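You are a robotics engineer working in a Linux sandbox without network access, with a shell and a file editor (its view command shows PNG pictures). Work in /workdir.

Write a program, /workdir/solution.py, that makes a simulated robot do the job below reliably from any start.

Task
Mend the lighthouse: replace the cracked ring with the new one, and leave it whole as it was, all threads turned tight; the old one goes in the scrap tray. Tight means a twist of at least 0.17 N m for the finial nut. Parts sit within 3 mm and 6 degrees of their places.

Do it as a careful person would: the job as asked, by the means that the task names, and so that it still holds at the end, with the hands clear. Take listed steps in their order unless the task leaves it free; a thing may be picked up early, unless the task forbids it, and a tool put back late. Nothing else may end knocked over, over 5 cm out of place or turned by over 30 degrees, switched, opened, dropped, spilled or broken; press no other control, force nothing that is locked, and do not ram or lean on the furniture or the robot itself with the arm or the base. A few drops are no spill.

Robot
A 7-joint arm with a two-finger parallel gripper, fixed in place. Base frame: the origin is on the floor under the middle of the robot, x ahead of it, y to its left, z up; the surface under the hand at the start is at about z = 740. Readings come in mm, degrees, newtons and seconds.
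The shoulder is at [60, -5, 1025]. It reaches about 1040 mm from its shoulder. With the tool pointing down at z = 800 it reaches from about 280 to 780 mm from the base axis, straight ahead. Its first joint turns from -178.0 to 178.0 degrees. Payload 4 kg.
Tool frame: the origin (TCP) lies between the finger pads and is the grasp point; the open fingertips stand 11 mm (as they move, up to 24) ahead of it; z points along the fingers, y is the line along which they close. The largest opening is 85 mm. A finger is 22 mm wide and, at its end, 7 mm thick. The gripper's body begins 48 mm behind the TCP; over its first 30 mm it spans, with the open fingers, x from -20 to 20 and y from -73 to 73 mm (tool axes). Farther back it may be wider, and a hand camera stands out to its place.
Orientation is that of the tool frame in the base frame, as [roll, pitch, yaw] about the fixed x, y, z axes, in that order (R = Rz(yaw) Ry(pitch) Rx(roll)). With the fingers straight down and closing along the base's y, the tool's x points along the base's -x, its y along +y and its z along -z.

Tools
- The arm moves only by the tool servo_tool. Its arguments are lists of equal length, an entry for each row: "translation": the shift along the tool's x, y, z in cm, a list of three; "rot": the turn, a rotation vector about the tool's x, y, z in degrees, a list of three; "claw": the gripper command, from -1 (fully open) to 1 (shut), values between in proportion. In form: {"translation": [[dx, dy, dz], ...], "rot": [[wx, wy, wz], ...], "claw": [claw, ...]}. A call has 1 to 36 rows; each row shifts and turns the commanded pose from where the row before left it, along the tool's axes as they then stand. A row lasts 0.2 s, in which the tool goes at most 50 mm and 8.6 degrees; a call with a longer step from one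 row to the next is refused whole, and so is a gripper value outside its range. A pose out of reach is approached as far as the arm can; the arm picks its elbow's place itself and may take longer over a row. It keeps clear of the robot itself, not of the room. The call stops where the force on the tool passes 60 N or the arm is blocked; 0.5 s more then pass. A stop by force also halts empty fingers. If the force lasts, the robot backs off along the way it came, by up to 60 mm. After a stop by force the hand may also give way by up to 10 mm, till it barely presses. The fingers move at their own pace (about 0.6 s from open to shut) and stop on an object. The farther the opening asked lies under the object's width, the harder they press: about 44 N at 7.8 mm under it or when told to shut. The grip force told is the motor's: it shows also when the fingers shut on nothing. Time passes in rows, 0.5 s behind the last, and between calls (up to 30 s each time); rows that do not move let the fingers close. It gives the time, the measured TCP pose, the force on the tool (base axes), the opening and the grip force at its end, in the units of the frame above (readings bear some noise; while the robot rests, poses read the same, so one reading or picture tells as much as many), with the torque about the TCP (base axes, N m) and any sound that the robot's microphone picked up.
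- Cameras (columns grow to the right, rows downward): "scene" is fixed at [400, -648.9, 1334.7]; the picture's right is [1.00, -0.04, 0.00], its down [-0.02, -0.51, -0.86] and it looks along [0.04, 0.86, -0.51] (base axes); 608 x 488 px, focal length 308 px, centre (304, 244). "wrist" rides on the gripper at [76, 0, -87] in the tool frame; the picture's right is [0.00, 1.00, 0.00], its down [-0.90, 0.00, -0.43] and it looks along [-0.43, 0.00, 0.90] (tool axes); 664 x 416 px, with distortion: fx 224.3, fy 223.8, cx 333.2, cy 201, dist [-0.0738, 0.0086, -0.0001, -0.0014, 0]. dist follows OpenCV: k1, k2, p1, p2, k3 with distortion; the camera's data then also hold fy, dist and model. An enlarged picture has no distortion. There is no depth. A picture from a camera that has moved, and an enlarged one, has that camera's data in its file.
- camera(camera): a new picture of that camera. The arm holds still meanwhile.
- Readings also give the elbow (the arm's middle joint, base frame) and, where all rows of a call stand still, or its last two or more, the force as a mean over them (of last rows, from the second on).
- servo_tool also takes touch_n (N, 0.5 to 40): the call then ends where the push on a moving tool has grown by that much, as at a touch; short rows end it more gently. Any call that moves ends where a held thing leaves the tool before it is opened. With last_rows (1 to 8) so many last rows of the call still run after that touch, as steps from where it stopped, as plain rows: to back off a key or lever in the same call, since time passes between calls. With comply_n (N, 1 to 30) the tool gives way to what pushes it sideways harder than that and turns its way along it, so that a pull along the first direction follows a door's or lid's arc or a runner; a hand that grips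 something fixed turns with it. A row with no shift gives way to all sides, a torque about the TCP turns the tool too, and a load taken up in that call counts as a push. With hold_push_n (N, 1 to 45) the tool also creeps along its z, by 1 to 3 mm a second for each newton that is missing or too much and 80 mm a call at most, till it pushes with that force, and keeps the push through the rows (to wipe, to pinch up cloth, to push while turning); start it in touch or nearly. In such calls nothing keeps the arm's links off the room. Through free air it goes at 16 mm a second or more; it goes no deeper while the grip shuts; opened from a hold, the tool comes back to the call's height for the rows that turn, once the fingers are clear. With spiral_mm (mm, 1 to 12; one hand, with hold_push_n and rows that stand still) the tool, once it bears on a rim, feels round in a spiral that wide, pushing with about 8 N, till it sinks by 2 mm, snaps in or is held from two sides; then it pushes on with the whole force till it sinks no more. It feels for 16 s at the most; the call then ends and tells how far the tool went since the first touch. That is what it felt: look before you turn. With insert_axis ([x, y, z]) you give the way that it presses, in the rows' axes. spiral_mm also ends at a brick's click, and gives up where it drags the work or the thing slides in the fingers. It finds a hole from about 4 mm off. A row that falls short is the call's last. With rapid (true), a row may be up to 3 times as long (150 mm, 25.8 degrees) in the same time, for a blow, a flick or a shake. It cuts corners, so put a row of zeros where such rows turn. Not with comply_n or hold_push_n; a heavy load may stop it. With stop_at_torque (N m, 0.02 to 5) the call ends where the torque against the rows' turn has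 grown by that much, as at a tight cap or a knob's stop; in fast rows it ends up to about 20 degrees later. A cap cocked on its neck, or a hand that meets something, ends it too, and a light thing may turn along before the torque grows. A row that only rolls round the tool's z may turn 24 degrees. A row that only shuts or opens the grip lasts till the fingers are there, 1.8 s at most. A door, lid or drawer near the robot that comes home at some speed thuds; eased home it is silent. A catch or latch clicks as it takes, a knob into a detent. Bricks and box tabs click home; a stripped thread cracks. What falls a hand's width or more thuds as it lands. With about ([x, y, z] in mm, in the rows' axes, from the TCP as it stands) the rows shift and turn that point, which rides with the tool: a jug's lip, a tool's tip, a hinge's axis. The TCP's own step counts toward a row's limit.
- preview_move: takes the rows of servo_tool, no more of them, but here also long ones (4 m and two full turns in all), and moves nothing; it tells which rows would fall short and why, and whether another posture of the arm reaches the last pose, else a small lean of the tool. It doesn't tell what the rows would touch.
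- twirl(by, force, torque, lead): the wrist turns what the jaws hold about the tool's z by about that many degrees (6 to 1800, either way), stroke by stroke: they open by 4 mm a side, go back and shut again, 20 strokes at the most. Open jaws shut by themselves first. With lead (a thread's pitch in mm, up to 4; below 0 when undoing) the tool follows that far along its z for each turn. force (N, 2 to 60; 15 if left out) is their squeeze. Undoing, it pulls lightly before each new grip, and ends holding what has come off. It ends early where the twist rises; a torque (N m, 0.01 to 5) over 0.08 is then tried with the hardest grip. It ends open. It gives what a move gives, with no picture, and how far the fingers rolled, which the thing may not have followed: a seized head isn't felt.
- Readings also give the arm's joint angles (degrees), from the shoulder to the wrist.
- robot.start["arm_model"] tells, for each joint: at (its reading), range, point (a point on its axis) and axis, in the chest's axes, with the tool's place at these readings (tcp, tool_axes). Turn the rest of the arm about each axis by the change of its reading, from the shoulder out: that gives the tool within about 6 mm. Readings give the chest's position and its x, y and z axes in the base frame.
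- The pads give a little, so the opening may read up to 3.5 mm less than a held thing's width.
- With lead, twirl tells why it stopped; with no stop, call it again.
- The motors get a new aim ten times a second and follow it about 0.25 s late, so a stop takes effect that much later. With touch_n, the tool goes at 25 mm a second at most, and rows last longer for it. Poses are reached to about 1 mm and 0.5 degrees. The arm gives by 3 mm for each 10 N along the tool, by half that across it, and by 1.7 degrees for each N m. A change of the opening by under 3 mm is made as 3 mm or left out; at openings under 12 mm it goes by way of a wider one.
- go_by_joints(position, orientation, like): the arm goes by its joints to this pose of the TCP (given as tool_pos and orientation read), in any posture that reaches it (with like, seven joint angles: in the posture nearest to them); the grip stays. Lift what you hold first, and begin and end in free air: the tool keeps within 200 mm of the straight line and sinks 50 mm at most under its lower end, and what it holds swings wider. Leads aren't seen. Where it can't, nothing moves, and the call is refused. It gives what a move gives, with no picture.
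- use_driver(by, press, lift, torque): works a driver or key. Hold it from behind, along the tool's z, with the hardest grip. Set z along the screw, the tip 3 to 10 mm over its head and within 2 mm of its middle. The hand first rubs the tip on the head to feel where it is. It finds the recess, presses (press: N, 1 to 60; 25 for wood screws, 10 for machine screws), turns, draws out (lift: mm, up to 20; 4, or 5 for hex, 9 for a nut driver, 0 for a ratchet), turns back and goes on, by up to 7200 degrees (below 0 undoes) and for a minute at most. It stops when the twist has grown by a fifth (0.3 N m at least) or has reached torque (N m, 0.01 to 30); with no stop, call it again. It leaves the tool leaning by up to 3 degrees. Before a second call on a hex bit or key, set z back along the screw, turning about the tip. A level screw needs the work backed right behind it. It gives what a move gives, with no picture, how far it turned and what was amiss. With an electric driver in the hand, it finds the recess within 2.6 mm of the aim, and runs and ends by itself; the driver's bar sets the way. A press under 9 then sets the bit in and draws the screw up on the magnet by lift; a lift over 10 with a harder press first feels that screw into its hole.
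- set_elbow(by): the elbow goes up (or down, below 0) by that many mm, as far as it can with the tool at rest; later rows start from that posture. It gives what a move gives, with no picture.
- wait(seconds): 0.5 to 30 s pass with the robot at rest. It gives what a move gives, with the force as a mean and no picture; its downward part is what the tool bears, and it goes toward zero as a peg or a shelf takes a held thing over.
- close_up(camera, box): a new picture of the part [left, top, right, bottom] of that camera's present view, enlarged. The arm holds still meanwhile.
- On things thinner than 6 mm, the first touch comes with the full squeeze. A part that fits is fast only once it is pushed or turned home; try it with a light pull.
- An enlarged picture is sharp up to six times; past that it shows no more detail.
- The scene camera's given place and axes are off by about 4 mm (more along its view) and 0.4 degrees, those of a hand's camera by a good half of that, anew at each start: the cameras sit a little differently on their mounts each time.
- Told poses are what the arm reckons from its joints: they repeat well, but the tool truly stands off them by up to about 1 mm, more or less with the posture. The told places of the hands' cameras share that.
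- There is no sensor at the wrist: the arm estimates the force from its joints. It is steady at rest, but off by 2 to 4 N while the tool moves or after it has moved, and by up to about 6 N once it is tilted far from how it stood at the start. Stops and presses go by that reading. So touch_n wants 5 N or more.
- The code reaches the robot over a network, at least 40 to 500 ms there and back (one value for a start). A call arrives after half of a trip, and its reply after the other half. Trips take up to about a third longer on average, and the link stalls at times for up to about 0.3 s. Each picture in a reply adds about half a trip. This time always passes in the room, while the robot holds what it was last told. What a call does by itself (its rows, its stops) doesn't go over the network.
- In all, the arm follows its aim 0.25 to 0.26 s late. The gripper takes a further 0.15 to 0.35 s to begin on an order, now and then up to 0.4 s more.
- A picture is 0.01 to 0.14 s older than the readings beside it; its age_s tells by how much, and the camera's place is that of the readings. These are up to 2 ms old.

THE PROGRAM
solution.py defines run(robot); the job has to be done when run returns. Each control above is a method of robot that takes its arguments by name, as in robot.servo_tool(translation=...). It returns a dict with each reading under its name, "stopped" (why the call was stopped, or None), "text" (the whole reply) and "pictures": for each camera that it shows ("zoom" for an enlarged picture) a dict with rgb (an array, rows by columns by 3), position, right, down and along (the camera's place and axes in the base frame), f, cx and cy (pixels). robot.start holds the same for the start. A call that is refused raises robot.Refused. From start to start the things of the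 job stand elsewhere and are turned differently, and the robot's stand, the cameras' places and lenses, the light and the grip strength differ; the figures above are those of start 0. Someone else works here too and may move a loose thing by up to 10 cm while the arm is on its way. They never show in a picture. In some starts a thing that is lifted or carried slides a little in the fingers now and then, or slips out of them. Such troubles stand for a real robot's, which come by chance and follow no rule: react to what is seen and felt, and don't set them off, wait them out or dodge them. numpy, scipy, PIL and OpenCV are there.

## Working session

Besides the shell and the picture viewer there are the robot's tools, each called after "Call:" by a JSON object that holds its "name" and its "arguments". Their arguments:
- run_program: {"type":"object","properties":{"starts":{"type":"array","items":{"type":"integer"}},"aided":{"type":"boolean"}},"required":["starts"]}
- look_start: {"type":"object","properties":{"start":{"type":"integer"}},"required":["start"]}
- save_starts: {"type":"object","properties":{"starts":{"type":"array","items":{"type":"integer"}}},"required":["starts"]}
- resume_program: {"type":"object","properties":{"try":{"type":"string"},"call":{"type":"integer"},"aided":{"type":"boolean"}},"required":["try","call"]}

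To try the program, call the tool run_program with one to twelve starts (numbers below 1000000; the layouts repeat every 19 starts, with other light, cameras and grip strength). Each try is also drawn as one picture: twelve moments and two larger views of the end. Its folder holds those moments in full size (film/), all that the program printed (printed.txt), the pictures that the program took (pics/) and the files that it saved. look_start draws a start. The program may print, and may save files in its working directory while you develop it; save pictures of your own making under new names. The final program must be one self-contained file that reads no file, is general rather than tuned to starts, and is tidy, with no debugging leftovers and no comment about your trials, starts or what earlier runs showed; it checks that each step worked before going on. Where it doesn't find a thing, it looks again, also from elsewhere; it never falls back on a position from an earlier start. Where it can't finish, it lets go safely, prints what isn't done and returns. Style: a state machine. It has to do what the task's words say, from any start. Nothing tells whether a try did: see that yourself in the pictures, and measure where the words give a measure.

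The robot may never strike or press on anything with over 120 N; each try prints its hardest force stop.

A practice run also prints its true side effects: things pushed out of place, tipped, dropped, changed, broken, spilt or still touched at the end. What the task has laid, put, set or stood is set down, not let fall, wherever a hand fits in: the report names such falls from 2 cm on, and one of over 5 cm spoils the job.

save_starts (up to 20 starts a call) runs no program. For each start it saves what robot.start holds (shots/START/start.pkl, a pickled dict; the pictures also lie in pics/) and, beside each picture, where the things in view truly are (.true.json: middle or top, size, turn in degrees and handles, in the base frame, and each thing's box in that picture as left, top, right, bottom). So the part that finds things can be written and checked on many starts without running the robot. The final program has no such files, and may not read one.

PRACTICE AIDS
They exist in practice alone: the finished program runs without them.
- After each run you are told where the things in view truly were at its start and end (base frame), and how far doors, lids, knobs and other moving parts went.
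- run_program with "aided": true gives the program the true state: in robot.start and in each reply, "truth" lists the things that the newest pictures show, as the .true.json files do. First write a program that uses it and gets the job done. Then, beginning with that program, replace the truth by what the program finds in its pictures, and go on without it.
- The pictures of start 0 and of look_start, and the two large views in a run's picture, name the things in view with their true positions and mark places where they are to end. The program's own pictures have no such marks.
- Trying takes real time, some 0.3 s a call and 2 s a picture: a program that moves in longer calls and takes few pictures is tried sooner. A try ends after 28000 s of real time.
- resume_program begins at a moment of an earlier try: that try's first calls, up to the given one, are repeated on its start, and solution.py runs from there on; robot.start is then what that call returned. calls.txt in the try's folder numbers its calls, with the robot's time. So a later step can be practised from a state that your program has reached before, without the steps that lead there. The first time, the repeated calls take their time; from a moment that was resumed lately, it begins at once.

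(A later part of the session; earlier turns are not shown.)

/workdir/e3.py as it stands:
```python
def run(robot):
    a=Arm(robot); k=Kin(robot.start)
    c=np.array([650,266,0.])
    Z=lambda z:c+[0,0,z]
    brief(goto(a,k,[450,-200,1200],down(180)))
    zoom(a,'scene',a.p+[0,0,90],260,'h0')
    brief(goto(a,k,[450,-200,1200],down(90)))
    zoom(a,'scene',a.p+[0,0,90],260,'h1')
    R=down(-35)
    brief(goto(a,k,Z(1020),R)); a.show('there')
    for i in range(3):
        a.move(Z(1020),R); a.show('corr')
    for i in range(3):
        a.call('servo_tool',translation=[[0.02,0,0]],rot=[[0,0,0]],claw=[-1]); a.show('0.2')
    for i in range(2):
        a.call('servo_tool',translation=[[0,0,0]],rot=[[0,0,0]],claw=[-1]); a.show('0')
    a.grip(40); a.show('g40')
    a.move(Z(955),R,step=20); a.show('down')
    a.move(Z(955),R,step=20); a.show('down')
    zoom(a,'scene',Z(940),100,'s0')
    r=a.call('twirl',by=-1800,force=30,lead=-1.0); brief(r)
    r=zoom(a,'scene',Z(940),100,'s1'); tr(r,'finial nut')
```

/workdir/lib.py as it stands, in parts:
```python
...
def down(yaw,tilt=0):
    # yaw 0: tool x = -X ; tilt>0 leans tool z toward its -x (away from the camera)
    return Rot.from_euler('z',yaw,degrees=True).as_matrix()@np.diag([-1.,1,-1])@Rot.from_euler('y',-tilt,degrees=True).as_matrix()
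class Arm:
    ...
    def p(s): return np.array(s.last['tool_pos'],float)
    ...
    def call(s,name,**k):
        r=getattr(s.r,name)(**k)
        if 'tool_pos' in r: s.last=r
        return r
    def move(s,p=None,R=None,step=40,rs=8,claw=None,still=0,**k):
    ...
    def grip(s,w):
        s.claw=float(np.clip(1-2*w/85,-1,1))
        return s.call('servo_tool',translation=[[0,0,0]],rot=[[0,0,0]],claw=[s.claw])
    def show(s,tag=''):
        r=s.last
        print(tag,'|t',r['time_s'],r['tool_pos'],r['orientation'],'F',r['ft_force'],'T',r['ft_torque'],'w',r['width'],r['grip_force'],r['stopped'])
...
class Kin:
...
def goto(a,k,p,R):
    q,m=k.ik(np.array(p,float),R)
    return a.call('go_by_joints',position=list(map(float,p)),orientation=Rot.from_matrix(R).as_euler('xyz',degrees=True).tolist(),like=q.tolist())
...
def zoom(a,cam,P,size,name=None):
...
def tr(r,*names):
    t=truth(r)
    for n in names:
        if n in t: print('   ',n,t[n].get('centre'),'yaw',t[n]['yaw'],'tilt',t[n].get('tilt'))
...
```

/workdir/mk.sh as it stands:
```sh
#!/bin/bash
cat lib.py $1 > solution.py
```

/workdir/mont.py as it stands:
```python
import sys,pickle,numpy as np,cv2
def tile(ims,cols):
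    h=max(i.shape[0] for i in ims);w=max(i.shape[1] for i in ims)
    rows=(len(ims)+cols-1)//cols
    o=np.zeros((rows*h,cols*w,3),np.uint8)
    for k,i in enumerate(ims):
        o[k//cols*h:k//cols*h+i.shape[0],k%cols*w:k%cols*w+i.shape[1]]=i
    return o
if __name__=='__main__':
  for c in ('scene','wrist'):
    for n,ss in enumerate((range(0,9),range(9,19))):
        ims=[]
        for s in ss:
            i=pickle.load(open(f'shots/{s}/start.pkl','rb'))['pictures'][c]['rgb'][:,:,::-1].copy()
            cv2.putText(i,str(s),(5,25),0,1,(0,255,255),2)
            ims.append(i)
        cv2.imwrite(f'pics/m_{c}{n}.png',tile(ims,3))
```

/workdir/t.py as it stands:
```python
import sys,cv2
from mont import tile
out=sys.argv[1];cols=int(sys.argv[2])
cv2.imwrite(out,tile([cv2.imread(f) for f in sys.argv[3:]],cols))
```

Call:
{"name": "run_program", "arguments": {"starts": [0], "aided": true}}

```text
start 0: the program ran to its end; ended at 223 s after 12 calls; force stops 0; side effects: beacon finial is still touched; picture: runs/006_start0/film.png
truly, at the start (base frame, mm): tower foot middle [650.0, 266.0, 783.0], turned -90.0 degrees; wide band middle [650.0, 266.0, 809.0], turned -90.0 degrees; ring middle [510.0, 65.0, 753.0], turned -142.0 degrees; narrow band middle [650.0, 266.0, 861.0], turned -90.0 degrees; lamp gallery middle [650.0, 266.0, 889.0], turned -90.0 degrees; lantern glass middle [650.0, 266.0, 897.0], turned -90.0 degrees; lantern roof middle [650.0, 266.0, 920.0], turned -90.0 degrees; finial nut middle [650.0, 266.0, 942.0], turned -90.0 degrees; cracked ring middle [650.0, 266.0, 835.0], turned -90.0 degrees; scrap tray top [576.0, 441.0, 744.0], turned -81.0 degrees
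truly, at the end (base frame, mm): tower foot middle [650.0, 266.0, 783.0], turned -90.0 degrees; wide band middle [650.0, 266.0, 809.0], turned -90.0 degrees; ring middle [510.0, 65.0, 753.0], turned -142.0 degrees; narrow band middle [650.0, 266.0, 861.0], turned -90.0 degrees; lamp gallery middle [650.0, 266.0, 889.0], turned -90.0 degrees; lantern glass middle [650.0, 266.0, 897.0], turned -90.0 degrees; lantern roof middle [650.0, 266.0, 920.0], turned -90.0 degrees; finial nut middle [650.0, 266.0, 984.0], turned -49.0 degrees; cracked ring middle [650.0, 266.0, 835.0], turned -90.0 degrees; scrap tray top [576.0, 441.0, 744.0], turned -81.0 degrees; rock base middle [650.0, 250.0, 839.0], turned -90.0 degrees; scrap tray middle [576.0, 441.0, 751.0], turned -81.0 degrees; leaflet middle [967.0, 86.0, 873.0], turned -109.0 degrees
   time_s: 12.3 / tool_pos: [650.4, 265.9, 1000.2] / orientation: [-179.9, 0.0, -29.8] / ft_force: [-1.0, 0.8, -0.3] / ft_torque: [-0.12, -0.16, 0.02] / width: 39.6 / grip_force: 0.1
down |t 13.8 [649.4, 265.7, 955.0] [-179.9, 0.0, -30.3] F [0.3, 0.9, -0.1] T [-0.2, 0.13, 0.11] w 39.6 0.1 None
   time_s: 83.4 / tool_pos: [650.0, 265.9, 958.2] / orientation: [-179.7, 0.3, -169.8] / ft_force: [-1.1, 0.7, -0.7] / mean force: [-1.09, 0.71, -0.9] / ft_torque: [-0.07, -0.18, 0.08] / width: 36.3 / grip_force: 0.1 / fingers rolled: -761.0 / strokes: 6
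    finial nut [650.0, 266.0, 945.0] yaw -48.0 tilt 0
   time_s: 153.8 / tool_pos: [650.3, 265.5, 960.5] / orientation: [179.6, 0.2, -169.7] / ft_force: [0.1, 0.1, -0.6] / mean force: [-0.02, 0.18, -0.54] / ft_torque: [-0.06, -0.07, 0.01] / width: 37.7 / grip_force: 0.0 / fingers rolled: -720.0 / strokes: 5
    finial nut [650.0, 266.0, 947.0] yaw -48.0 tilt 0
   time_s: 221.8 / tool_pos: [650.0, 265.3, 967.8] / orientation: [180.0, -0.4, -170.1] / ft_force: [0.4, -0.9, -0.7] / ft_torque: [-0.03, 0.16, 0.03] / width: 24.8 / grip_force: 43.6 / fingers rolled: -720.0 / strokes: 5 / stopped: it has come off its thread and is still held
    finial nut [650.0, 265.0, 954.0] yaw -49.0 tilt 1
up |t 223.1 [650.2, 265.3, 998.7] [-180.0, -0.3, -170.1] F [1.4, -0.6, -0.6] T [-0.01, 0.32, -0.03] w 24.8 22.8 None
```

```bash
cd /workdir; for d in runs/*; do echo $d; stat -c '%y %n' $d/solution.py $d/film.png $d/printed.txt; done; stat -c '%y %n' runs/006_start0/*.png e3.py; cat runs/006_start0/calls.txt; d=runs/006_start0; python3 t.py pics/a.png 3 $d/s1.png $d/up.png $d/upw.png
```

```text
runs/002_start0
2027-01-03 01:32:50.400343684 +0000 runs/002_start0/solution.py
1970-01-01 00:00:00.000000000 +0000 runs/002_start0/film.png
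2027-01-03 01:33:02.235568079 +0000 runs/002_start0/printed.txt
runs/003_start0
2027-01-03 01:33:56.598495592 +0000 runs/003_start0/solution.py
1970-01-01 00:00:00.000000000 +0000 runs/003_start0/film.png
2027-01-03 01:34:05.171425834 +0000 runs/003_start0/printed.txt
runs/004_start0
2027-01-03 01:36:19.927616319 +0000 runs/004_start0/solution.py
1970-01-01 00:00:00.000000000 +0000 runs/004_start0/film.png
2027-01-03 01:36:28.418902873 +0000 runs/004_start0/printed.txt
runs/005_start0
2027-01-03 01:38:05.416967771 +0000 runs/005_start0/solution.py
1970-01-01 00:00:00.000000000 +0000 runs/005_start0/film.png
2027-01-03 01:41:05.703345972 +0000 runs/005_start0/printed.txt
runs/006_start0
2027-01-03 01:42:31.759147574 +0000 runs/006_start0/solution.py
1970-01-01 00:00:00.000000000 +0000 runs/006_start0/film.png
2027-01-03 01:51:02.283114018 +0000 runs/006_start0/printed.txt
1970-01-01 00:00:00.000000000 +0000 runs/006_start0/film.png
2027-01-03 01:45:57.741505154 +0000 runs/006_start0/s0.png
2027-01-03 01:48:34.917511784 +0000 runs/006_start0/s1.png
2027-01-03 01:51:01.081517949 +0000 runs/006_start0/s2.png
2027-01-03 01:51:02.745518019 +0000 runs/006_start0/up.png
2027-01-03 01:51:03.289518042 +0000 runs/006_start0/upw.png
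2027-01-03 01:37:54.645873057 +0000 e3.py
1 1.4 s servo_tool
2 12.3 s go_by_joints
3 13.8 s servo_tool
4 83.4 s twirl
5 83.4 s close_up
6 153.8 s twirl
7 153.8 s close_up
8 221.8 s twirl
9 221.9 s close_up
10 223.1 s servo_tool
11 223.1 s close_up
12 223.2 s close_up
```

View /workdir/pics/a.png

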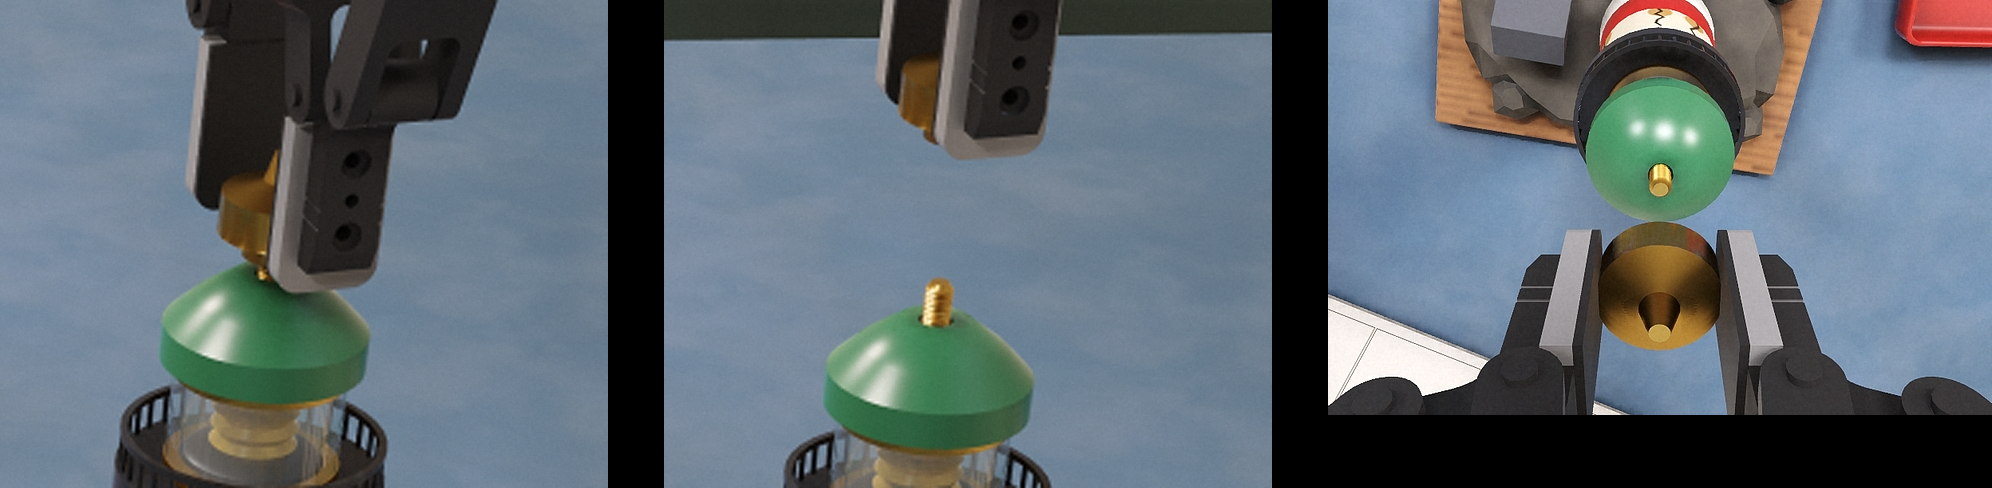

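```bash
cd /workdir; cat > e5.py <<'E'
def run(robot):
    a=Arm(robot); k=Kin(robot.start)
    c=np.array([520,200,0.])
    Z=lambda z:c+[0,0,z]
    a.move(Z(1100),down(-100)); print(a.last['joint angles']); a.show()
    R=down(-156)
    a.move(Z(1050),R); print(a.last['joint angles']); a.show()
    for n,s in ((6,24),(12,-24),(12,24),(6,-24)):
        r=a.call('servo_tool',translation=[[0,0,0]]*n,rot=[[0,0,s]]*n,claw=[-1]*n); a.show('roll'); print(r['joint angles'])
    R=down(-156+30,-40)
    a.move(Z(1050),R); print(a.last['joint angles']); a.show()
    rng=np.random.default_rng(0)
    for step,still in ((40,0),(40,3),(3,0),(1,0),(0.3,0)):
        E=[]
        for i in range(6):
            t=Z(1050)+[0,0,8*(i%2)]
            a.move(t,R,step=step,still=still); E.append(np.r_[a.p-t,np.degrees(Rot.from_matrix(a.R@R.T).as_rotvec())])
        print(step,still,a.last['time_s']);print(np.round(E,1).tolist())
    E=[]
    for i in range(8):
        a.move(t,a.R,step=0.2); E.append(a.p-t)
    print(np.round(E,1).tolist())
    E=[]
    for i in range(8):
        a.move(a.p+0.5*(t-a.p),a.R); E.append(a.p-t)
    print(np.round(E,1).tolist())
E
./mk.sh e5.py
```

```text
(no output)
```

Call:
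{"name": "run_program", "arguments": {"starts": [2,5,9]}}

```text
start 2: the program ran to its end; ended at 110 s after 53 calls; force stops 0; side effects: none; picture: runs/007_start2/film.png
truly, at the start (base frame, mm): tower foot middle [550.0, 266.0, 783.0], turned -90.0 degrees; wide band middle [550.0, 266.0, 809.0], turned -90.0 degrees; ring middle [540.0, 62.0, 753.0], turned -115.0 degrees; narrow band middle [550.0, 266.0, 861.0], turned -90.0 degrees; lamp gallery middle [550.0, 266.0, 889.0], turned -90.0 degrees; lantern glass middle [550.0, 266.0, 897.0], turned -90.0 degrees; lantern roof middle [550.0, 266.0, 920.0], turned -90.0 degrees; finial nut middle [550.0, 266.0, 942.0], turned -90.0 degrees; cracked ring middle [550.0, 266.0, 835.0], turned -90.0 degrees; scrap tray top [563.0, 457.0, 744.0], turned -114.0 degrees; rock base middle [550.0, 250.0, 839.0], turned -90.0 degrees; scrap tray middle [563.0, 457.0, 751.0], turned -114.0 degrees
truly, at the end (base frame, mm): tower foot middle [550.0, 266.0, 783.0], turned -90.0 degrees; wide band middle [550.0, 266.0, 809.0], turned -90.0 degrees; ring middle [540.0, 62.0, 753.0], turned -115.0 degrees; narrow band middle [550.0, 266.0, 861.0], turned -90.0 degrees; lamp gallery middle [550.0, 266.0, 889.0], turned -90.0 degrees; lantern roof middle [550.0, 266.0, 920.0], turned -90.0 degrees; finial nut middle [550.0, 266.0, 942.0], turned -90.0 degrees; cracked ring middle [550.0, 266.0, 835.0], turned -90.0 degrees; scrap tray top [563.0, 457.0, 744.0], turned -114.0 degrees; rock base middle [550.0, 250.0, 839.0], turned -90.0 degrees; leaflet middle [822.0, 86.0, 873.0], turned -106.0 degrees; scrap tray middle [563.0, 457.0, 751.0], turned -114.0 degrees
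[36.6, 27.1, 24.2, 62.5, -10.7, 92.5, 64.9]
 |t 3.3 [520.4, 199.6, 1100.2] [-179.9, 0.1, 80.1] F [0.3, 1.4, -1.2] T [-0.21, 0.12, -0.03] w 85.2 0.0 None
[44.6, 28.7, 36.3, 71.9, -16.5, 84.2, 13.9]
 |t 5.5 [519.1, 200.4, 1050.7] [179.9, -0.3, 24.0] F [0.1, 0.8, 0.3] T [0.01, 0.16, 0.0] w 85.2 0.1 None
roll |t 8.4 [519.1, 200.0, 1050.5] [-179.9, 0.3, -120.4] F [0.5, 0.8, -0.8] T [0.08, 0.4, -0.07] w 85.2 0.1 None
[60.8, 41.4, 77.8, 72.7, -40.7, 94.9, -111.6]
roll |t 13.1 [519.5, 200.5, 1050.8] [179.9, 0.3, 168.4] F [-1.3, 1.3, -1.4] T [0.1, -0.12, 0.07] w 85.2 0.1 None
[-9.2, 42.4, -71.0, 69.4, 39.9, 92.8, 115.1]
roll |t 17.9 [519.8, 200.3, 1050.0] [-179.8, 0.1, -120.1] F [0.2, -0.7, -1.0] T [0.27, 0.02, 0.06] w 85.2 0.1 None
[59.8, 39.6, 73.4, 72.5, -37.7, 93.1, -113.6]
roll |t 20.3 [519.8, 199.4, 1050.0] [-180.0, -0.5, 24.3] F [0.3, 1.4, -0.2] T [0.02, 0.07, 0.07] w 85.2 0.1 None
[2.6, 30.9, -37.2, 70.3, 18.3, 84.0, -13.2]
[-44.7, 21.5, -67.6, 108.0, -6.7, 30.6, 43.0]
 |t 22.3 [519.7, 201.1, 1050.8] [179.8, -39.9, 53.7] F [0.5, 1.3, -2.6] T [-0.06, 0.08, 0.13] w 85.2 0.1 None
40 0 27.1
[[-0.4, -0.1, 0.3, -0.2, 0.6, 0.1], [0.5, -0.2, -0.9, 0.3, -0.2, 0.1], [-0.4, 0.4, 0.4, -0.1, 0.1, -0.3], [0.7, -0.8, -0.1, -0.1, 0.1, 0.2], [-0.9, 0.9, -0.4, -0.1, 0.1, 0.2], [-0.1, -0.5, 0.0, -0.0, -0.4, -0.4]]
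40 3 35.5
[[0.6, 0.0, 0.7, -0.0, 0.1, 0.3], [-0.5, -0.1, -0.5, -0.1, 0.1, 0.2], [-0.1, 0.3, 0.4, 0.5, 0.1, -0.3], [0.0, -0.1, -0.2, -0.1, 0.1, -0.3], [0.4, -0.2, -0.1, -0.0, 0.1, 0.3], [-0.2, 0.6, 0.3, -0.1, -0.4, 0.2]]
3 0 42.7
[[0.1, -0.4, 0.0, -0.2, 0.1, -0.3], [-0.1, -0.5, -0.3, -0.1, 0.1, 0.2], [-0.1, 0.4, 0.3, 0.4, 0.2, -0.3], [0.2, 0.1, -0.5, -0.1, -0.3, 0.2], [0.0, 0.4, 0.3, -0.1, 0.2, -0.2], [0.5, -0.1, -0.1, -0.1, -0.1, 0.3]]
1 0 56.3
[[-1.2, -0.1, 0.1, -0.1, -0.1, -0.2], [0.3, -0.3, -0.2, -0.1, -0.1, -0.2], [0.0, 0.3, 0.3, 0.3, -0.1, 0.2], [0.0, 0.4, 0.2, -0.1, 0.2, 0.1], [-0.2, 0.6, -0.2, -0.1, 0.2, 0.1], [0.3, -0.4, -0.3, -0.0, -0.1, -0.3]]
0.3 0 92.2
[[-0.2, -0.5, 0.1, -0.0, -0.2, 0.3], [1.0, -0.7, -0.1, -0.0, -0.1, -0.2], [0.5, -0.5, 0.2, 0.5, 0.0, 0.3], [0.3, -0.2, 0.3, 0.0, 0.0, -0.2], [0.3, -0.5, 0.5, 0.0, 0.0, 0.3], [0.0, -0.4, -0.9, -0.0, -0.0, -0.2]]
[[0.2, -0.3, 0.0], [0.2, -0.4, 0.0], [0.0, 0.6, 1.3], [0.1, -0.4, -0.8], [-0.5, 0.1, -0.3], [-0.5, 0.0, -0.3], [0.4, -0.1, 0.2], [0.4, -0.1, 0.3]]
[[0.4, -0.1, 0.3], [-0.2, 0.1, -0.4], [-0.2, 0.2, -0.4], [-0.2, 0.2, -0.4], [-0.2, 0.2, -0.4], [-0.1, 0.2, 0.8], [-0.4, 0.1, -0.3], [-0.4, 0.0, -0.3]]

start 5: the program ran to its end; ended at 112 s after 53 calls; force stops 0; side effects: none; picture: runs/007_start5/film.png
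truly, at the start (base frame, mm): tower foot middle [600.0, 216.0, 783.0], turned -90.0 degrees; wide band middle [600.0, 216.0, 809.0], turned -90.0 degrees; ring middle [726.0, 5.0, 753.0], turned -50.0 degrees; narrow band middle [600.0, 216.0, 861.0], turned -90.0 degrees; lamp gallery middle [600.0, 216.0, 889.0], turned -90.0 degrees; lantern glass middle [600.0, 216.0, 897.0], turned -90.0 degrees; lantern roof middle [600.0, 216.0, 920.0], turned -90.0 degrees; finial nut middle [600.0, 216.0, 942.0], turned -90.0 degrees; cracked ring middle [600.0, 216.0, 835.0], turned -90.0 degrees; scrap tray top [684.0, 383.0, 744.0], turned -79.0 degrees
truly, at the end (base frame, mm): tower foot middle [600.0, 216.0, 783.0], turned -90.0 degrees; wide band middle [600.0, 216.0, 809.0], turned -90.0 degrees; ring middle [726.0, 5.0, 753.0], turned -50.0 degrees; narrow band middle [600.0, 216.0, 861.0], turned -90.0 degrees; lamp gallery middle [600.0, 216.0, 889.0], turned -90.0 degrees; lantern glass middle [600.0, 216.0, 897.0], turned -90.0 degrees; lantern roof middle [600.0, 216.0, 920.0], turned -90.0 degrees; finial nut middle [600.0, 216.0, 942.0], turned -90.0 degrees; cracked ring middle [600.0, 216.0, 835.0], turned -90.0 degrees; scrap tray top [684.0, 383.0, 744.0], turned -79.0 degrees; rock base middle [600.0, 200.0, 839.0], turned -90.0 degrees; scrap tray middle [684.0, 383.0, 751.0], turned -79.0 degrees
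, 95.3, 39.3]
 |t 3.4 [519.5, 200.8, 1099.4] [-179.8, 0.2, 80.0] F [0.7, -1.5, -0.4] T [0.26, 0.09, -0.17] w 85.2 0.1 None
[171.2, -34.8, 124.0, 72.1, 28.3, 86.8, -19.2]
 |t 5.6 [520.4, 199.3, 1050.1] [-179.9, -0.2, 24.1] F [-0.8, 0.3, 0.8] T [0.01, -0.14, -0.15] w 85.2 0.1 None
roll |t 8.8 [520.9, 199.1, 1050.0] [-179.8, 0.3, -120.2] F [-0.7, 0.7, 0.0] T [-0.02, -0.03, -0.07] w 85.2 0.1 None
[175.4, -31.7, 134.5, 72.2, 22.2, 84.5, -158.6]
roll |t 14.1 [520.7, 199.6, 1050.2] [179.5, 0.1, 168.3] F [-2.4, -0.4, -0.1] T [0.04, -0.4, -0.16] w 85.2 0.1 None
[167.5, -62.2, 71.6, 72.4, 66.8, 113.5, 98.9]
roll |t 19.3 [520.3, 199.4, 1051.0] [-179.6, 0.3, -119.8] F [0.8, 0.8, -0.6] T [0.06, 0.22, -0.02] w 85.2 0.0 None
[175.2, -31.6, 133.8, 72.3, 22.6, 84.6, -158.7]
roll |t 22.2 [520.8, 199.6, 1050.5] [180.0, -0.4, 24.2] F [0.6, -0.7, -0.2] T [0.15, 0.08, -0.11] w 85.2 0.1 None
[164.9, -50.6, 90.4, 72.5, 52.1, 100.4, -36.7]
[134.3, -62.9, 64.9, 110.9, 69.9, 63.6, -23.1]
 |t 24.2 [519.7, 199.4, 1049.8] [-179.7, -40.0, 53.7] F [1.1, 0.0, 1.1] T [-0.12, 0.03, 0.05] w 85.2 0.0 None
40 0 29.0
[[0.6, 0.2, -0.2, 0.1, 0.1, -0.1], [-0.3, 0.2, -0.3, 0.1, -0.4, -0.1], [-0.4, 0.5, -0.2, -0.4, 0.1, -0.1], [0.3, 0.1, 0.4, 0.1, 0.2, 0.4], [-0.5, 0.2, 0.1, 0.2, -0.3, 0.1], [0.3, -0.6, -0.3, 0.1, 0.3, 0.1]]
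40 3 37.3
[[-0.5, 0.2, 0.5, -0.3, -0.1, -0.3], [0.9, -0.3, 0.1, 0.2, -0.1, 0.2], [-0.5, 0.5, -0.5, -0.1, -0.1, -0.1], [0.3, -0.6, 0.6, -0.1, -0.1, -0.1], [-0.7, 0.5, -0.5, -0.1, -0.1, -0.1], [0.6, -0.5, 0.1, -0.1, 0.4, 0.3]]
3 0 44.5
[[-0.6, 0.1, 0.5, 0.4, -0.1, -0.2], [0.8, 0.3, -0.1, -0.1, -0.1, 0.3], [-0.7, 0.2, -0.1, -0.1, -0.1, -0.1], [0.4, -0.2, 0.0, -0.1, 0.5, -0.1], [-0.3, -0.1, -0.8, 0.3, -0.1, 0.3], [0.8, 0.4, 0.6, -0.1, -0.1, -0.2]]
1 0 58.5
[[0.0, 0.1, 0.1, -0.1, -0.1, -0.2], [0.3, -0.7, -0.2, -0.1, -0.1, 0.3], [-0.4, 0.2, -0.6, 0.1, 0.2, -0.0], [-0.1, 0.0, 0.2, 0.2, 0.2, 0.1], [-0.6, 0.2, -0.7, -0.2, -0.1, 0.1], [0.3, -0.1, 0.0, -0.2, -0.1, 0.0]]
0.3 0 94.3
[[0.3, -1.4, 0.6, 0.3, -0.1, 0.0], [0.6, -0.3, 0.3, -0.2, -0.1, -0.5], [-0.4, -1.1, 0.0, -0.2, 0.2, 0.4], [0.0, -0.8, -0.4, 0.2, 0.2, -0.0], [-0.4, -1.0, 0.2, 0.2, -0.2, 0.0], [0.7, 0.2, -0.2, -0.3, -0.3, -0.0]]
[[0.2, -0.3, -0.2], [0.1, -0.5, 0.0], [-0.9, 0.2, 0.0], [0.7, 0.0, 0.8], [0.8, -0.2, -0.2], [-0.3, 0.7, -0.1], [-0.4, -0.2, -0.1], [-0.4, -0.1, -0.1]]
[[-0.4, -0.1, -0.1], [-0.4, -0.1, -0.1], [1.0, -0.2, 0.1], [-0.2, -0.2, 0.0], [-0.4, 0.5, -0.3], [-0.2, -0.3, -0.1], [-0.2, -0.3, -0.2], [0.7, 0.7, -0.1]]

start 9: the program ran to its end; ended at 112 s after 53 calls; force stops 0; side effects: none; picture: runs/007_start9/film.png
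truly, at the start (base frame, mm): tower foot middle [550.0, 166.0, 783.0], turned -90.0 degrees; wide band middle [550.0, 166.0, 809.0], turned -90.0 degrees; ring middle [408.0, 79.0, 753.0], turned 42.0 degrees; narrow band middle [550.0, 166.0, 861.0], turned -90.0 degrees; lamp gallery middle [550.0, 166.0, 889.0], turned -90.0 degrees; lantern glass middle [550.0, 166.0, 897.0], turned -90.0 degrees; lantern roof middle [550.0, 166.0, 920.0], turned -90.0 degrees; finial nut middle [550.0, 166.0, 942.0], turned -90.0 degrees; cracked ring middle [550.0, 166.0, 835.0], turned -90.0 degrees; scrap tray top [616.0, 362.0, 744.0], turned -106.0 degrees
truly, at the end (base frame, mm): tower foot middle [550.0, 166.0, 783.0], turned -90.0 degrees; wide band middle [550.0, 166.0, 809.0], turned -90.0 degrees; ring middle [408.0, 79.0, 753.0], turned 42.0 degrees; narrow band middle [550.0, 166.0, 861.0], turned -90.0 degrees; lamp gallery middle [550.0, 166.0, 889.0], turned -90.0 degrees; lantern glass middle [550.0, 166.0, 897.0], turned -90.0 degrees; lantern roof middle [550.0, 166.0, 920.0], turned -90.0 degrees; finial nut middle [550.0, 166.0, 942.0], turned -90.0 degrees; cracked ring middle [550.0, 166.0, 835.0], turned -90.0 degrees; scrap tray top [616.0, 362.0, 744.0], turned -106.0 degrees; rock base middle [550.0, 150.0, 839.0], turned -90.0 degrees; scrap tray middle [616.0, 362.0, 751.0], turned -106.0 degrees
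[51.0, 52.5, 119.6, 83.0, -51.2, 117.4, -175.1]
 |t 2.7 [460.7, 33.2, 1108.1] [-180.0, 0.2, 132.8] F [-1.0, 0.5, 0.7] T [-0.03, -0.14, 0.09] w 85.1 0.0 None
[51.0, 52.6, 119.6, 83.2, -51.3, 117.4, -175.5]
 |t 3.5 [460.5, 32.9, 1107.1] [179.9, 0.1, 132.3] F [-0.4, 0.5, 0.5] T [0.01, -0.08, 0.11] w 85.1 0.0 None
roll |t 4.3 [459.6, 32.5, 1106.0] [179.9, 0.2, 131.7] F [0.8, -0.1, 1.7] T [0.06, 0.12, 0.09] w 85.1 0.1 None
[51.0, 52.8, 119.8, 83.5, -51.2, 117.3, -175.7]
roll |t 9.0 [459.5, 31.7, 1106.4] [179.6, -0.2, 59.9] F [1.1, 0.2, 1.0] T [-0.08, 0.13, 0.05] w 85.1 0.0 None
[-41.9, 25.6, -73.1, 80.7, 24.7, 90.8, 31.0]
roll |t 13.7 [459.2, 32.9, 1106.9] [179.8, 0.4, 131.6] F [-1.6, -0.8, 0.6] T [0.04, -0.21, 0.01] w 85.1 0.0 None
[51.1, 53.0, 120.4, 83.6, -51.5, 117.6, -175.6]
roll |t 16.3 [459.7, 31.8, 1106.4] [-179.6, -0.1, -83.9] F [0.8, -2.2, -0.7] T [0.42, 0.21, 0.11] w 85.1 0.0 None
[19.6, 11.6, 19.4, 82.7, -3.8, 85.9, -84.3]
[-7.2, 10.4, -16.0, 109.1, -41.9, 38.8, 74.1]
 |t 20.7 [520.4, 200.6, 1049.8] [-179.9, -40.1, 53.6] F [-0.6, -3.7, -0.7] T [0.4, -0.13, 0.3] w 85.1 0.0 None
40 0 25.6
[[0.4, 0.5, -0.2, -0.3, -0.2, 0.0], [0.2, -1.1, 0.0, 0.2, 0.1, 0.0], [-0.7, -0.1, 0.0, 0.2, 0.1, 0.0], [0.1, 0.2, 0.2, -0.3, -0.2, 0.1], [0.2, 0.1, -0.5, 0.2, 0.1, -0.4], [0.0, 0.1, 0.4, -0.3, -0.2, 0.0]]
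40 3 34.2
[[-0.2, 0.0, 0.2, 0.2, 0.1, 0.1], [-0.1, 0.3, -0.3, 0.2, 0.1, 0.1], [0.2, -0.3, 0.6, -0.2, -0.1, 0.1], [-0.2, -0.2, -0.5, -0.2, -0.1, 0.1], [0.1, 0.0, 0.4, 0.2, 0.1, -0.4], [0.1, -0.1, -0.2, 0.2, 0.1, 0.0]]
3 0 41.6
[[0.0, 0.0, -0.4, -0.5, 0.3, 0.1], [-0.1, -0.2, 0.3, 0.3, 0.0, 0.0], [-0.1, 0.2, -0.1, -0.3, -0.2, 0.1], [0.3, -0.5, 0.0, 0.2, -0.1, -0.4], [0.1, -0.1, -0.5, 0.2, 0.1, 0.0], [0.0, 0.7, 0.4, -0.2, -0.3, 0.1]]
1 0 56.2
[[-0.1, 0.3, 0.0, -0.1, 0.2, 0.1], [-0.5, 0.3, 0.7, -0.1, 0.2, 0.2], [0.2, 0.0, -0.2, 0.2, -0.1, -0.3], [0.6, 0.2, 0.6, 0.1, -0.2, 0.1], [0.5, -0.4, -0.2, -0.1, 0.2, 0.1], [-0.3, -0.2, 0.3, -0.1, 0.2, 0.1]]
0.3 0 91.5
[[-1.2, -0.8, 0.6, 0.2, -0.3, -0.4], [-0.9, -0.4, 0.0, 0.2, -0.3, 0.1], [-0.6, -0.4, 0.4, -0.1, 0.2, 0.1], [-0.9, -0.3, -0.7, -0.1, 0.2, 0.1], [-0.9, -0.5, 0.8, 0.2, -0.2, 0.1], [-0.6, -0.5, -0.5, 0.3, 0.4, 0.0]]
[[-0.3, 0.9, -0.5], [0.1, -0.1, 0.4], [0.4, -0.3, -0.4], [0.3, -0.1, 0.6], [-0.4, 0.9, 0.3], [-0.7, -0.9, -0.5], [0.4, 1.3, -0.4], [0.3, -0.4, -0.2]]
[[0.3, -0.4, -0.3], [0.3, -0.4, -0.2], [0.1, -0.4, 0.7], [0.5, -0.2, -0.2], [-0.3, 0.8, -0.3], [0.4, -0.4, -0.1], [0.3, -0.3, 0.0], [-0.3, 0.8, -0.1]]
```

```bash
cd /workdir; stat -c '%y %n' runs/00[789]*/{solution.py,printed.txt}
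```

```text
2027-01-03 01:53:27.323919570 +0000 runs/007_start2/solution.py
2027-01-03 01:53:28.090464348 +0000 runs/007_start5/solution.py
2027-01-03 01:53:28.091478629 +0000 runs/007_start9/solution.py
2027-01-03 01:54:21.212065053 +0000 runs/007_start2/printed.txt
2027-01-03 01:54:22.144118660 +0000 runs/007_start5/printed.txt
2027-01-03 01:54:22.311730930 +0000 runs/007_start9/printed.txt
```

```bash
cd /workdir; cat >> lib.py <<'E'
def hand(h,t=0): return down(h+180,-t)
def tip(w): return 11+np.sqrt(57.15**2-(w/2-5.3)**2)-43.4
def settle(a,p,R,tol=0.45):
    for i in range(6):
        e=np.array(p)-a.p
        if np.linalg.norm(e)<tol: break
        a.move(a.p+0.6*e,R if i==0 else a.R)
def devstart(robot,n):
    s=pickle.load(open('/workdir/shots/%d/start.pkl'%n,'rb'))
    class P: pass
    class W:
        start=s
        def __getattr__(self,k): return getattr(robot,k)
    w=W(); a=Arm(w); a.last=robot.start
    return a,Kin(s)
E
cat > e6.py <<'E'
def run(robot):
    a,k=devstart(robot,0)
    a.claw=1-2*20/85
    c=np.array([650,266,0.]); up=np.array([0,0,1.])
    Z=lambda z:c+[0,0,z]
    R=hand(24)
    def put(xy,z,R,w,name):
        a.move([*xy,a.p[2]],R); a.move([*xy,z+15],R)
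        r=a.move([*xy,z-6],R,step=3,touch_n=5); a.show('put '+name)
        a.grip(w); a.move(a.p+[0,0,45],R,step=20)
        r=zoom(a,'wrist',[*xy,750],90,'park_'+name); tr(r,name)
        a.move([*xy,1000],R)
    goto(a,k,[450,340,1000],R)
    put((450,340),955-190,R,40,'finial nut')
    a.grip(56); a.move(Z(1000),R); a.move(Z(975),R); zoom(a,'wrist',Z(920),90,'pre_roof')
    a.move(Z(933.3),R,step=10); settle(a,Z(933.3),R); a.grip(40); a.show('roof')
    zoom(a,'wrist',Z(920),90,'on_roof')
    a.move(Z(980),R,step=10); a.show('lifted'); tr(zoom(a,'wrist',Z(960),90,'held_roof'),'lantern roof')
    zoom(a,'scene',Z(930),120,'sc_roof')
    put((450,260),933.3-170,R,56,'lantern roof')
    a.grip(70); a.move(Z(1000),R); a.move(Z(960),R); zoom(a,'wrist',Z(900),100,'pre_gal')
    a.move(Z(897),R,step=10,touch_n=8); settle(a,Z(897),R); a.grip(54); a.show('gallery')
    zoom(a,'wrist',Z(890),100,'on_gal')
    a.move(Z(980),R,step=10); a.show('lifted'); tr(zoom(a,'wrist',Z(970),100,'held_gal'),'lamp gallery','lantern glass')
    zoom(a,'scene',Z(960),120,'sc_gal')
    put((450,170),897-134,R,70,'lamp gallery')
    R=hand(-10,39); o=-8*R[:,2]
    a.grip(60); goto(a,k,Z(990)+o,R); a.move(Z(960)+o,R); zoom(a,'wrist',Z(874),70,'pre_band')
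    a.move(Z(867)+o,R,step=10,touch_n=8); settle(a,Z(867)+o,R); a.grip(40); a.show('band')
    zoom(a,'wrist',Z(874),70,'on_band');zoom(a,'scene',Z(900),200,'sc_band')
    a.move(Z(975)+o,R,step=10); a.show('lifted'); tr(zoom(a,'wrist',Z(982),70,'held_band'),'narrow band')
    put(np.array([470,430])+o[:2],867-108+o[2],R,60,'narrow band')
    a.grip(64); a.move(Z(1000)+o,R); a.move(Z(960)+o,R); zoom(a,'wrist',Z(848),70,'pre_old')
    a.move(Z(841)+o,R,step=10,touch_n=8); a.show('down'); settle(a,Z(841)+o,R); a.grip(44); a.show('old')
    zoom(a,'wrist',Z(848),70,'on_old');zoom(a,'scene',Z(900),200,'sc_old')
    a.move(Z(975)+o,R,step=10); a.show('lifted'); tr(zoom(a,'wrist',Z(982),70,'held_old'),'cracked ring')
    put(np.array([576,441])+o[:2],841-78+o[2],R,60,'cracked ring')
    P=np.array([510,65,759.])+o
    a.grip(64); a.move([*P[:2],1000],R); a.move(P+40*up,R); zoom(a,'wrist',[510,65,766],70,'pre_new')
    a.move(P,R,step=10,touch_n=8); settle(a,P,R); a.grip(44); a.show('new')
    a.move([*P[:2],985],R); a.move(Z(965)+o,R); settle(a,Z(965)+o,R);tr(zoom(a,'wrist',Z(972),70,'held_new'),'ring')
    a.move(Z(841)+o,R,step=5,touch_n=8); a.show('insert')
    a.grip(64); a.move(Z(970)+o,R); tr(zoom(a,'wrist',Z(848),70,'done_new'),'ring')
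E
./mk.sh e6.py
```

```text
(no output)
```

Call:
{"name": "resume_program", "arguments": {"try": "006_start0", "call": 10, "aided": true}}

```text
start 0: the program ran to its end; ended at 349 s after 93 calls; force stops 0; side effects: none; picture: runs/008_start0/film.png
truly, at the start (base frame, mm): tower foot middle [650.0, 266.0, 783.0], turned -90.0 degrees; wide band middle [650.0, 266.0, 809.0], turned -90.0 degrees; ring middle [510.0, 65.0, 753.0], turned -142.0 degrees; narrow band middle [650.0, 266.0, 861.0], turned -90.0 degrees; lamp gallery middle [650.0, 266.0, 889.0], turned -90.0 degrees; lantern glass middle [650.0, 266.0, 897.0], turned -90.0 degrees; lantern roof middle [650.0, 266.0, 920.0], turned -90.0 degrees; finial nut middle [650.0, 266.0, 942.0], turned -90.0 degrees; cracked ring middle [650.0, 266.0, 835.0], turned -90.0 degrees; scrap tray top [576.0, 441.0, 744.0], turned -81.0 degrees
truly, at the end (base frame, mm): tower foot middle [650.0, 266.0, 783.0], turned -90.0 degrees; wide band middle [650.0, 267.0, 809.0], turned -90.0 degrees; ring middle [649.0, 266.0, 835.0], turned -125.0 degrees; narrow band middle [470.0, 431.0, 753.0], turned -89.0 degrees; lamp gallery middle [451.0, 170.0, 755.0], turned -90.0 degrees; lantern glass middle [450.0, 170.0, 763.0], turned -90.0 degrees; lantern roof middle [450.0, 261.0, 750.0], turned -91.0 degrees; finial nut middle [450.0, 340.0, 752.0], turned 146.0 degrees; cracked ring middle [576.0, 441.0, 757.0], turned -90.0 degrees; scrap tray top [576.0, 441.0, 744.0], turned -81.0 degrees; rock base middle [650.0, 250.0, 839.0], turned -90.0 degrees; scrap tray middle [576.0, 441.0, 751.0], turned -81.0 degrees; leaflet middle [967.0, 86.0, 873.0], turned -109.0 degrees
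llery |t 267.4 [650.5, 266.0, 897.0] [-179.8, -0.2, 23.9] F [0.2, -0.8, -0.1] T [0.06, 0.12, 0.13] w 58.1 16.5 None
lifted |t 269.9 [650.1, 265.8, 979.6] [180.0, 0.5, 23.9] F [-0.3, -0.6, -1.0] T [0.05, -0.04, 0.11] w 58.1 16.7 None
    lamp gallery [650.0, 266.0, 972.0] yaw -90.0 tilt 1
    lantern glass [650.0, 266.0, 979.0] yaw -90.0 tilt 1
put lamp gallery |t 275.5 [451.1, 169.9, 763.1] [179.8, 0.2, 23.9] F [-0.3, -0.1, 0.6] T [-0.03, 0.06, 0.1] w 58.1 17.2 stopped in row 8: the force on the tool changed by as much as was asked; the commanded pose now lies on the row's line, as far along as the tool got
    lamp gallery [451.0, 170.0, 755.0] yaw -90.0 tilt 0
band |t 293.2 [644.9, 266.8, 873.6] [179.7, -39.1, -10.2] F [-0.9, -1.0, -1.0] T [0.16, -0.05, 0.13] w 44.4 16.7 None
lifted |t 296.2 [645.6, 266.9, 981.5] [179.7, -39.1, -9.7] F [-2.2, -1.3, -2.2] T [0.26, -0.43, 0.23] w 43.7 19.2 None
    narrow band [651.0, 266.0, 964.0] yaw -89.0 tilt 0
put narrow band |t 301.7 [464.7, 431.6, 770.8] [180.0, -38.9, -10.0] F [-1.4, -1.2, 1.1] T [0.2, -0.04, 0.2] w 43.7 19.4 stopped in row 5: the force on the tool changed by as much as was asked; the commanded pose now lies on the row's line, as far along as the tool got
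    narrow band [470.0, 431.0, 753.0] yaw -89.0 tilt 0
down |t 315.3 [645.1, 267.3, 847.3] [179.8, -38.8, -9.5] F [-2.7, -0.2, -0.2] T [0.14, -0.18, 0.22] w 64.8 0.0 None
old |t 316.5 [645.2, 267.2, 847.4] [179.8, -38.8, -9.5] F [-2.7, -0.3, -0.2] T [0.11, -0.2, 0.22] w 48.5 16.7 None
lifted |t 320.1 [645.0, 267.1, 981.2] [180.0, -39.1, -10.2] F [-0.6, -0.9, -0.9] T [0.29, -0.09, 0.02] w 48.5 17.0 None
    cracked ring [650.0, 267.0, 969.0] yaw -90.0 tilt 0
put cracked ring |t 325.6 [571.2, 441.6, 769.3] [-179.9, -38.9, -9.9] F [-2.0, -1.0, -0.6] T [0.05, -0.25, 0.1] w 48.5 16.7 stopped in row 8: the force on the tool changed by as much as was asked; the commanded pose now lies on the row's line, as far along as the tool got
    cracked ring [576.0, 441.0, 757.0] yaw -90.0 tilt 0
new |t 339.8 [503.7, 65.9, 765.9] [-180.0, -39.0, -10.1] F [-0.9, 0.5, -0.2] T [0.03, -0.08, 0.02] w 48.8 21.4 None
    ring [651.0, 266.0, 958.0] yaw -139.0 tilt 1
insert |t 346.9 [645.8, 266.7, 965.2] [-179.8, -39.4, -9.8] F [-2.5, -1.0, 0.2] T [0.22, -0.16, 0.0] w 48.5 19.8 stopped in row 4: the force on the tool changed by as much as was asked; the commanded pose now lies on the row's line, as far along as the tool got
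    ring [649.0, 266.0, 835.0] yaw -125.0 tilt 0
```

```bash
cd /workdir; d=runs/008_start0; head -12 $d/printed.txt | cut -c1-150;  python3 t.py pics/a.png 3 $d/{park_finial\ nut,pre_roof,on_roof,held_roof,sc_roof,park_lantern\ roof,pre_gal,held_gal,sc_gal}.png;  python3 t.py pics/b.png 3 $d/{pre_band,on_band,sc_band,held_band,pre_old,sc_old,park_cracked\ ring,held_new,done_new}.png
```

```text
put finial nut |t 237.3 [450.4, 340.3, 766.6] [-180.0, 0.0, 24.2] F [-0.5, 0.1, -0.2] T [-0.15, 0.0, 0.16] w 24.8 22.9 stopped in row 8: the force on 
    finial nut [450.0, 340.0, 752.0] yaw 146.0 tilt 0
roof |t 248.0 [650.0, 265.6, 933.2] [-180.0, 0.0, 24.2] F [0.9, 0.2, -0.1] T [-0.14, 0.21, 0.26] w 44.0 16.7 None
lifted |t 249.7 [650.0, 266.2, 980.2] [-180.0, 0.0, 23.7] F [-0.4, -0.8, 0.0] T [0.07, 0.01, 0.03] w 44.0 16.8 None
    lantern roof [650.0, 267.0, 967.0] yaw -91.0 tilt 0
put lantern roof |t 255.4 [449.6, 260.5, 762.9] [179.9, 0.0, 23.7] F [-0.4, 0.3, -1.1] T [-0.06, 0.02, 0.17] w 44.0 16.7 stopped in row 7: the force o
    lantern roof [450.0, 261.0, 750.0] yaw -91.0 tilt 0
gallery |t 267.4 [650.5, 266.0, 897.0] [-179.8, -0.2, 23.9] F [0.2, -0.8, -0.1] T [0.06, 0.12, 0.13] w 58.1 16.5 None
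lifted |t 269.9 [650.1, 265.8, 979.6] [180.0, 0.5, 23.9] F [-0.3, -0.6, -1.0] T [0.05, -0.04, 0.11] w 58.1 16.7 None
    lamp gallery [650.0, 266.0, 972.0] yaw -90.0 tilt 1
    lantern glass [650.0, 266.0, 979.0] yaw -90.0 tilt 1
put lamp gallery |t 275.5 [451.1, 169.9, 763.1] [179.8, 0.2, 23.9] F [-0.3, -0.1, 0.6] T [-0.03, 0.06, 0.1] w 58.1 17.2 stopped in row 8: the force on
```

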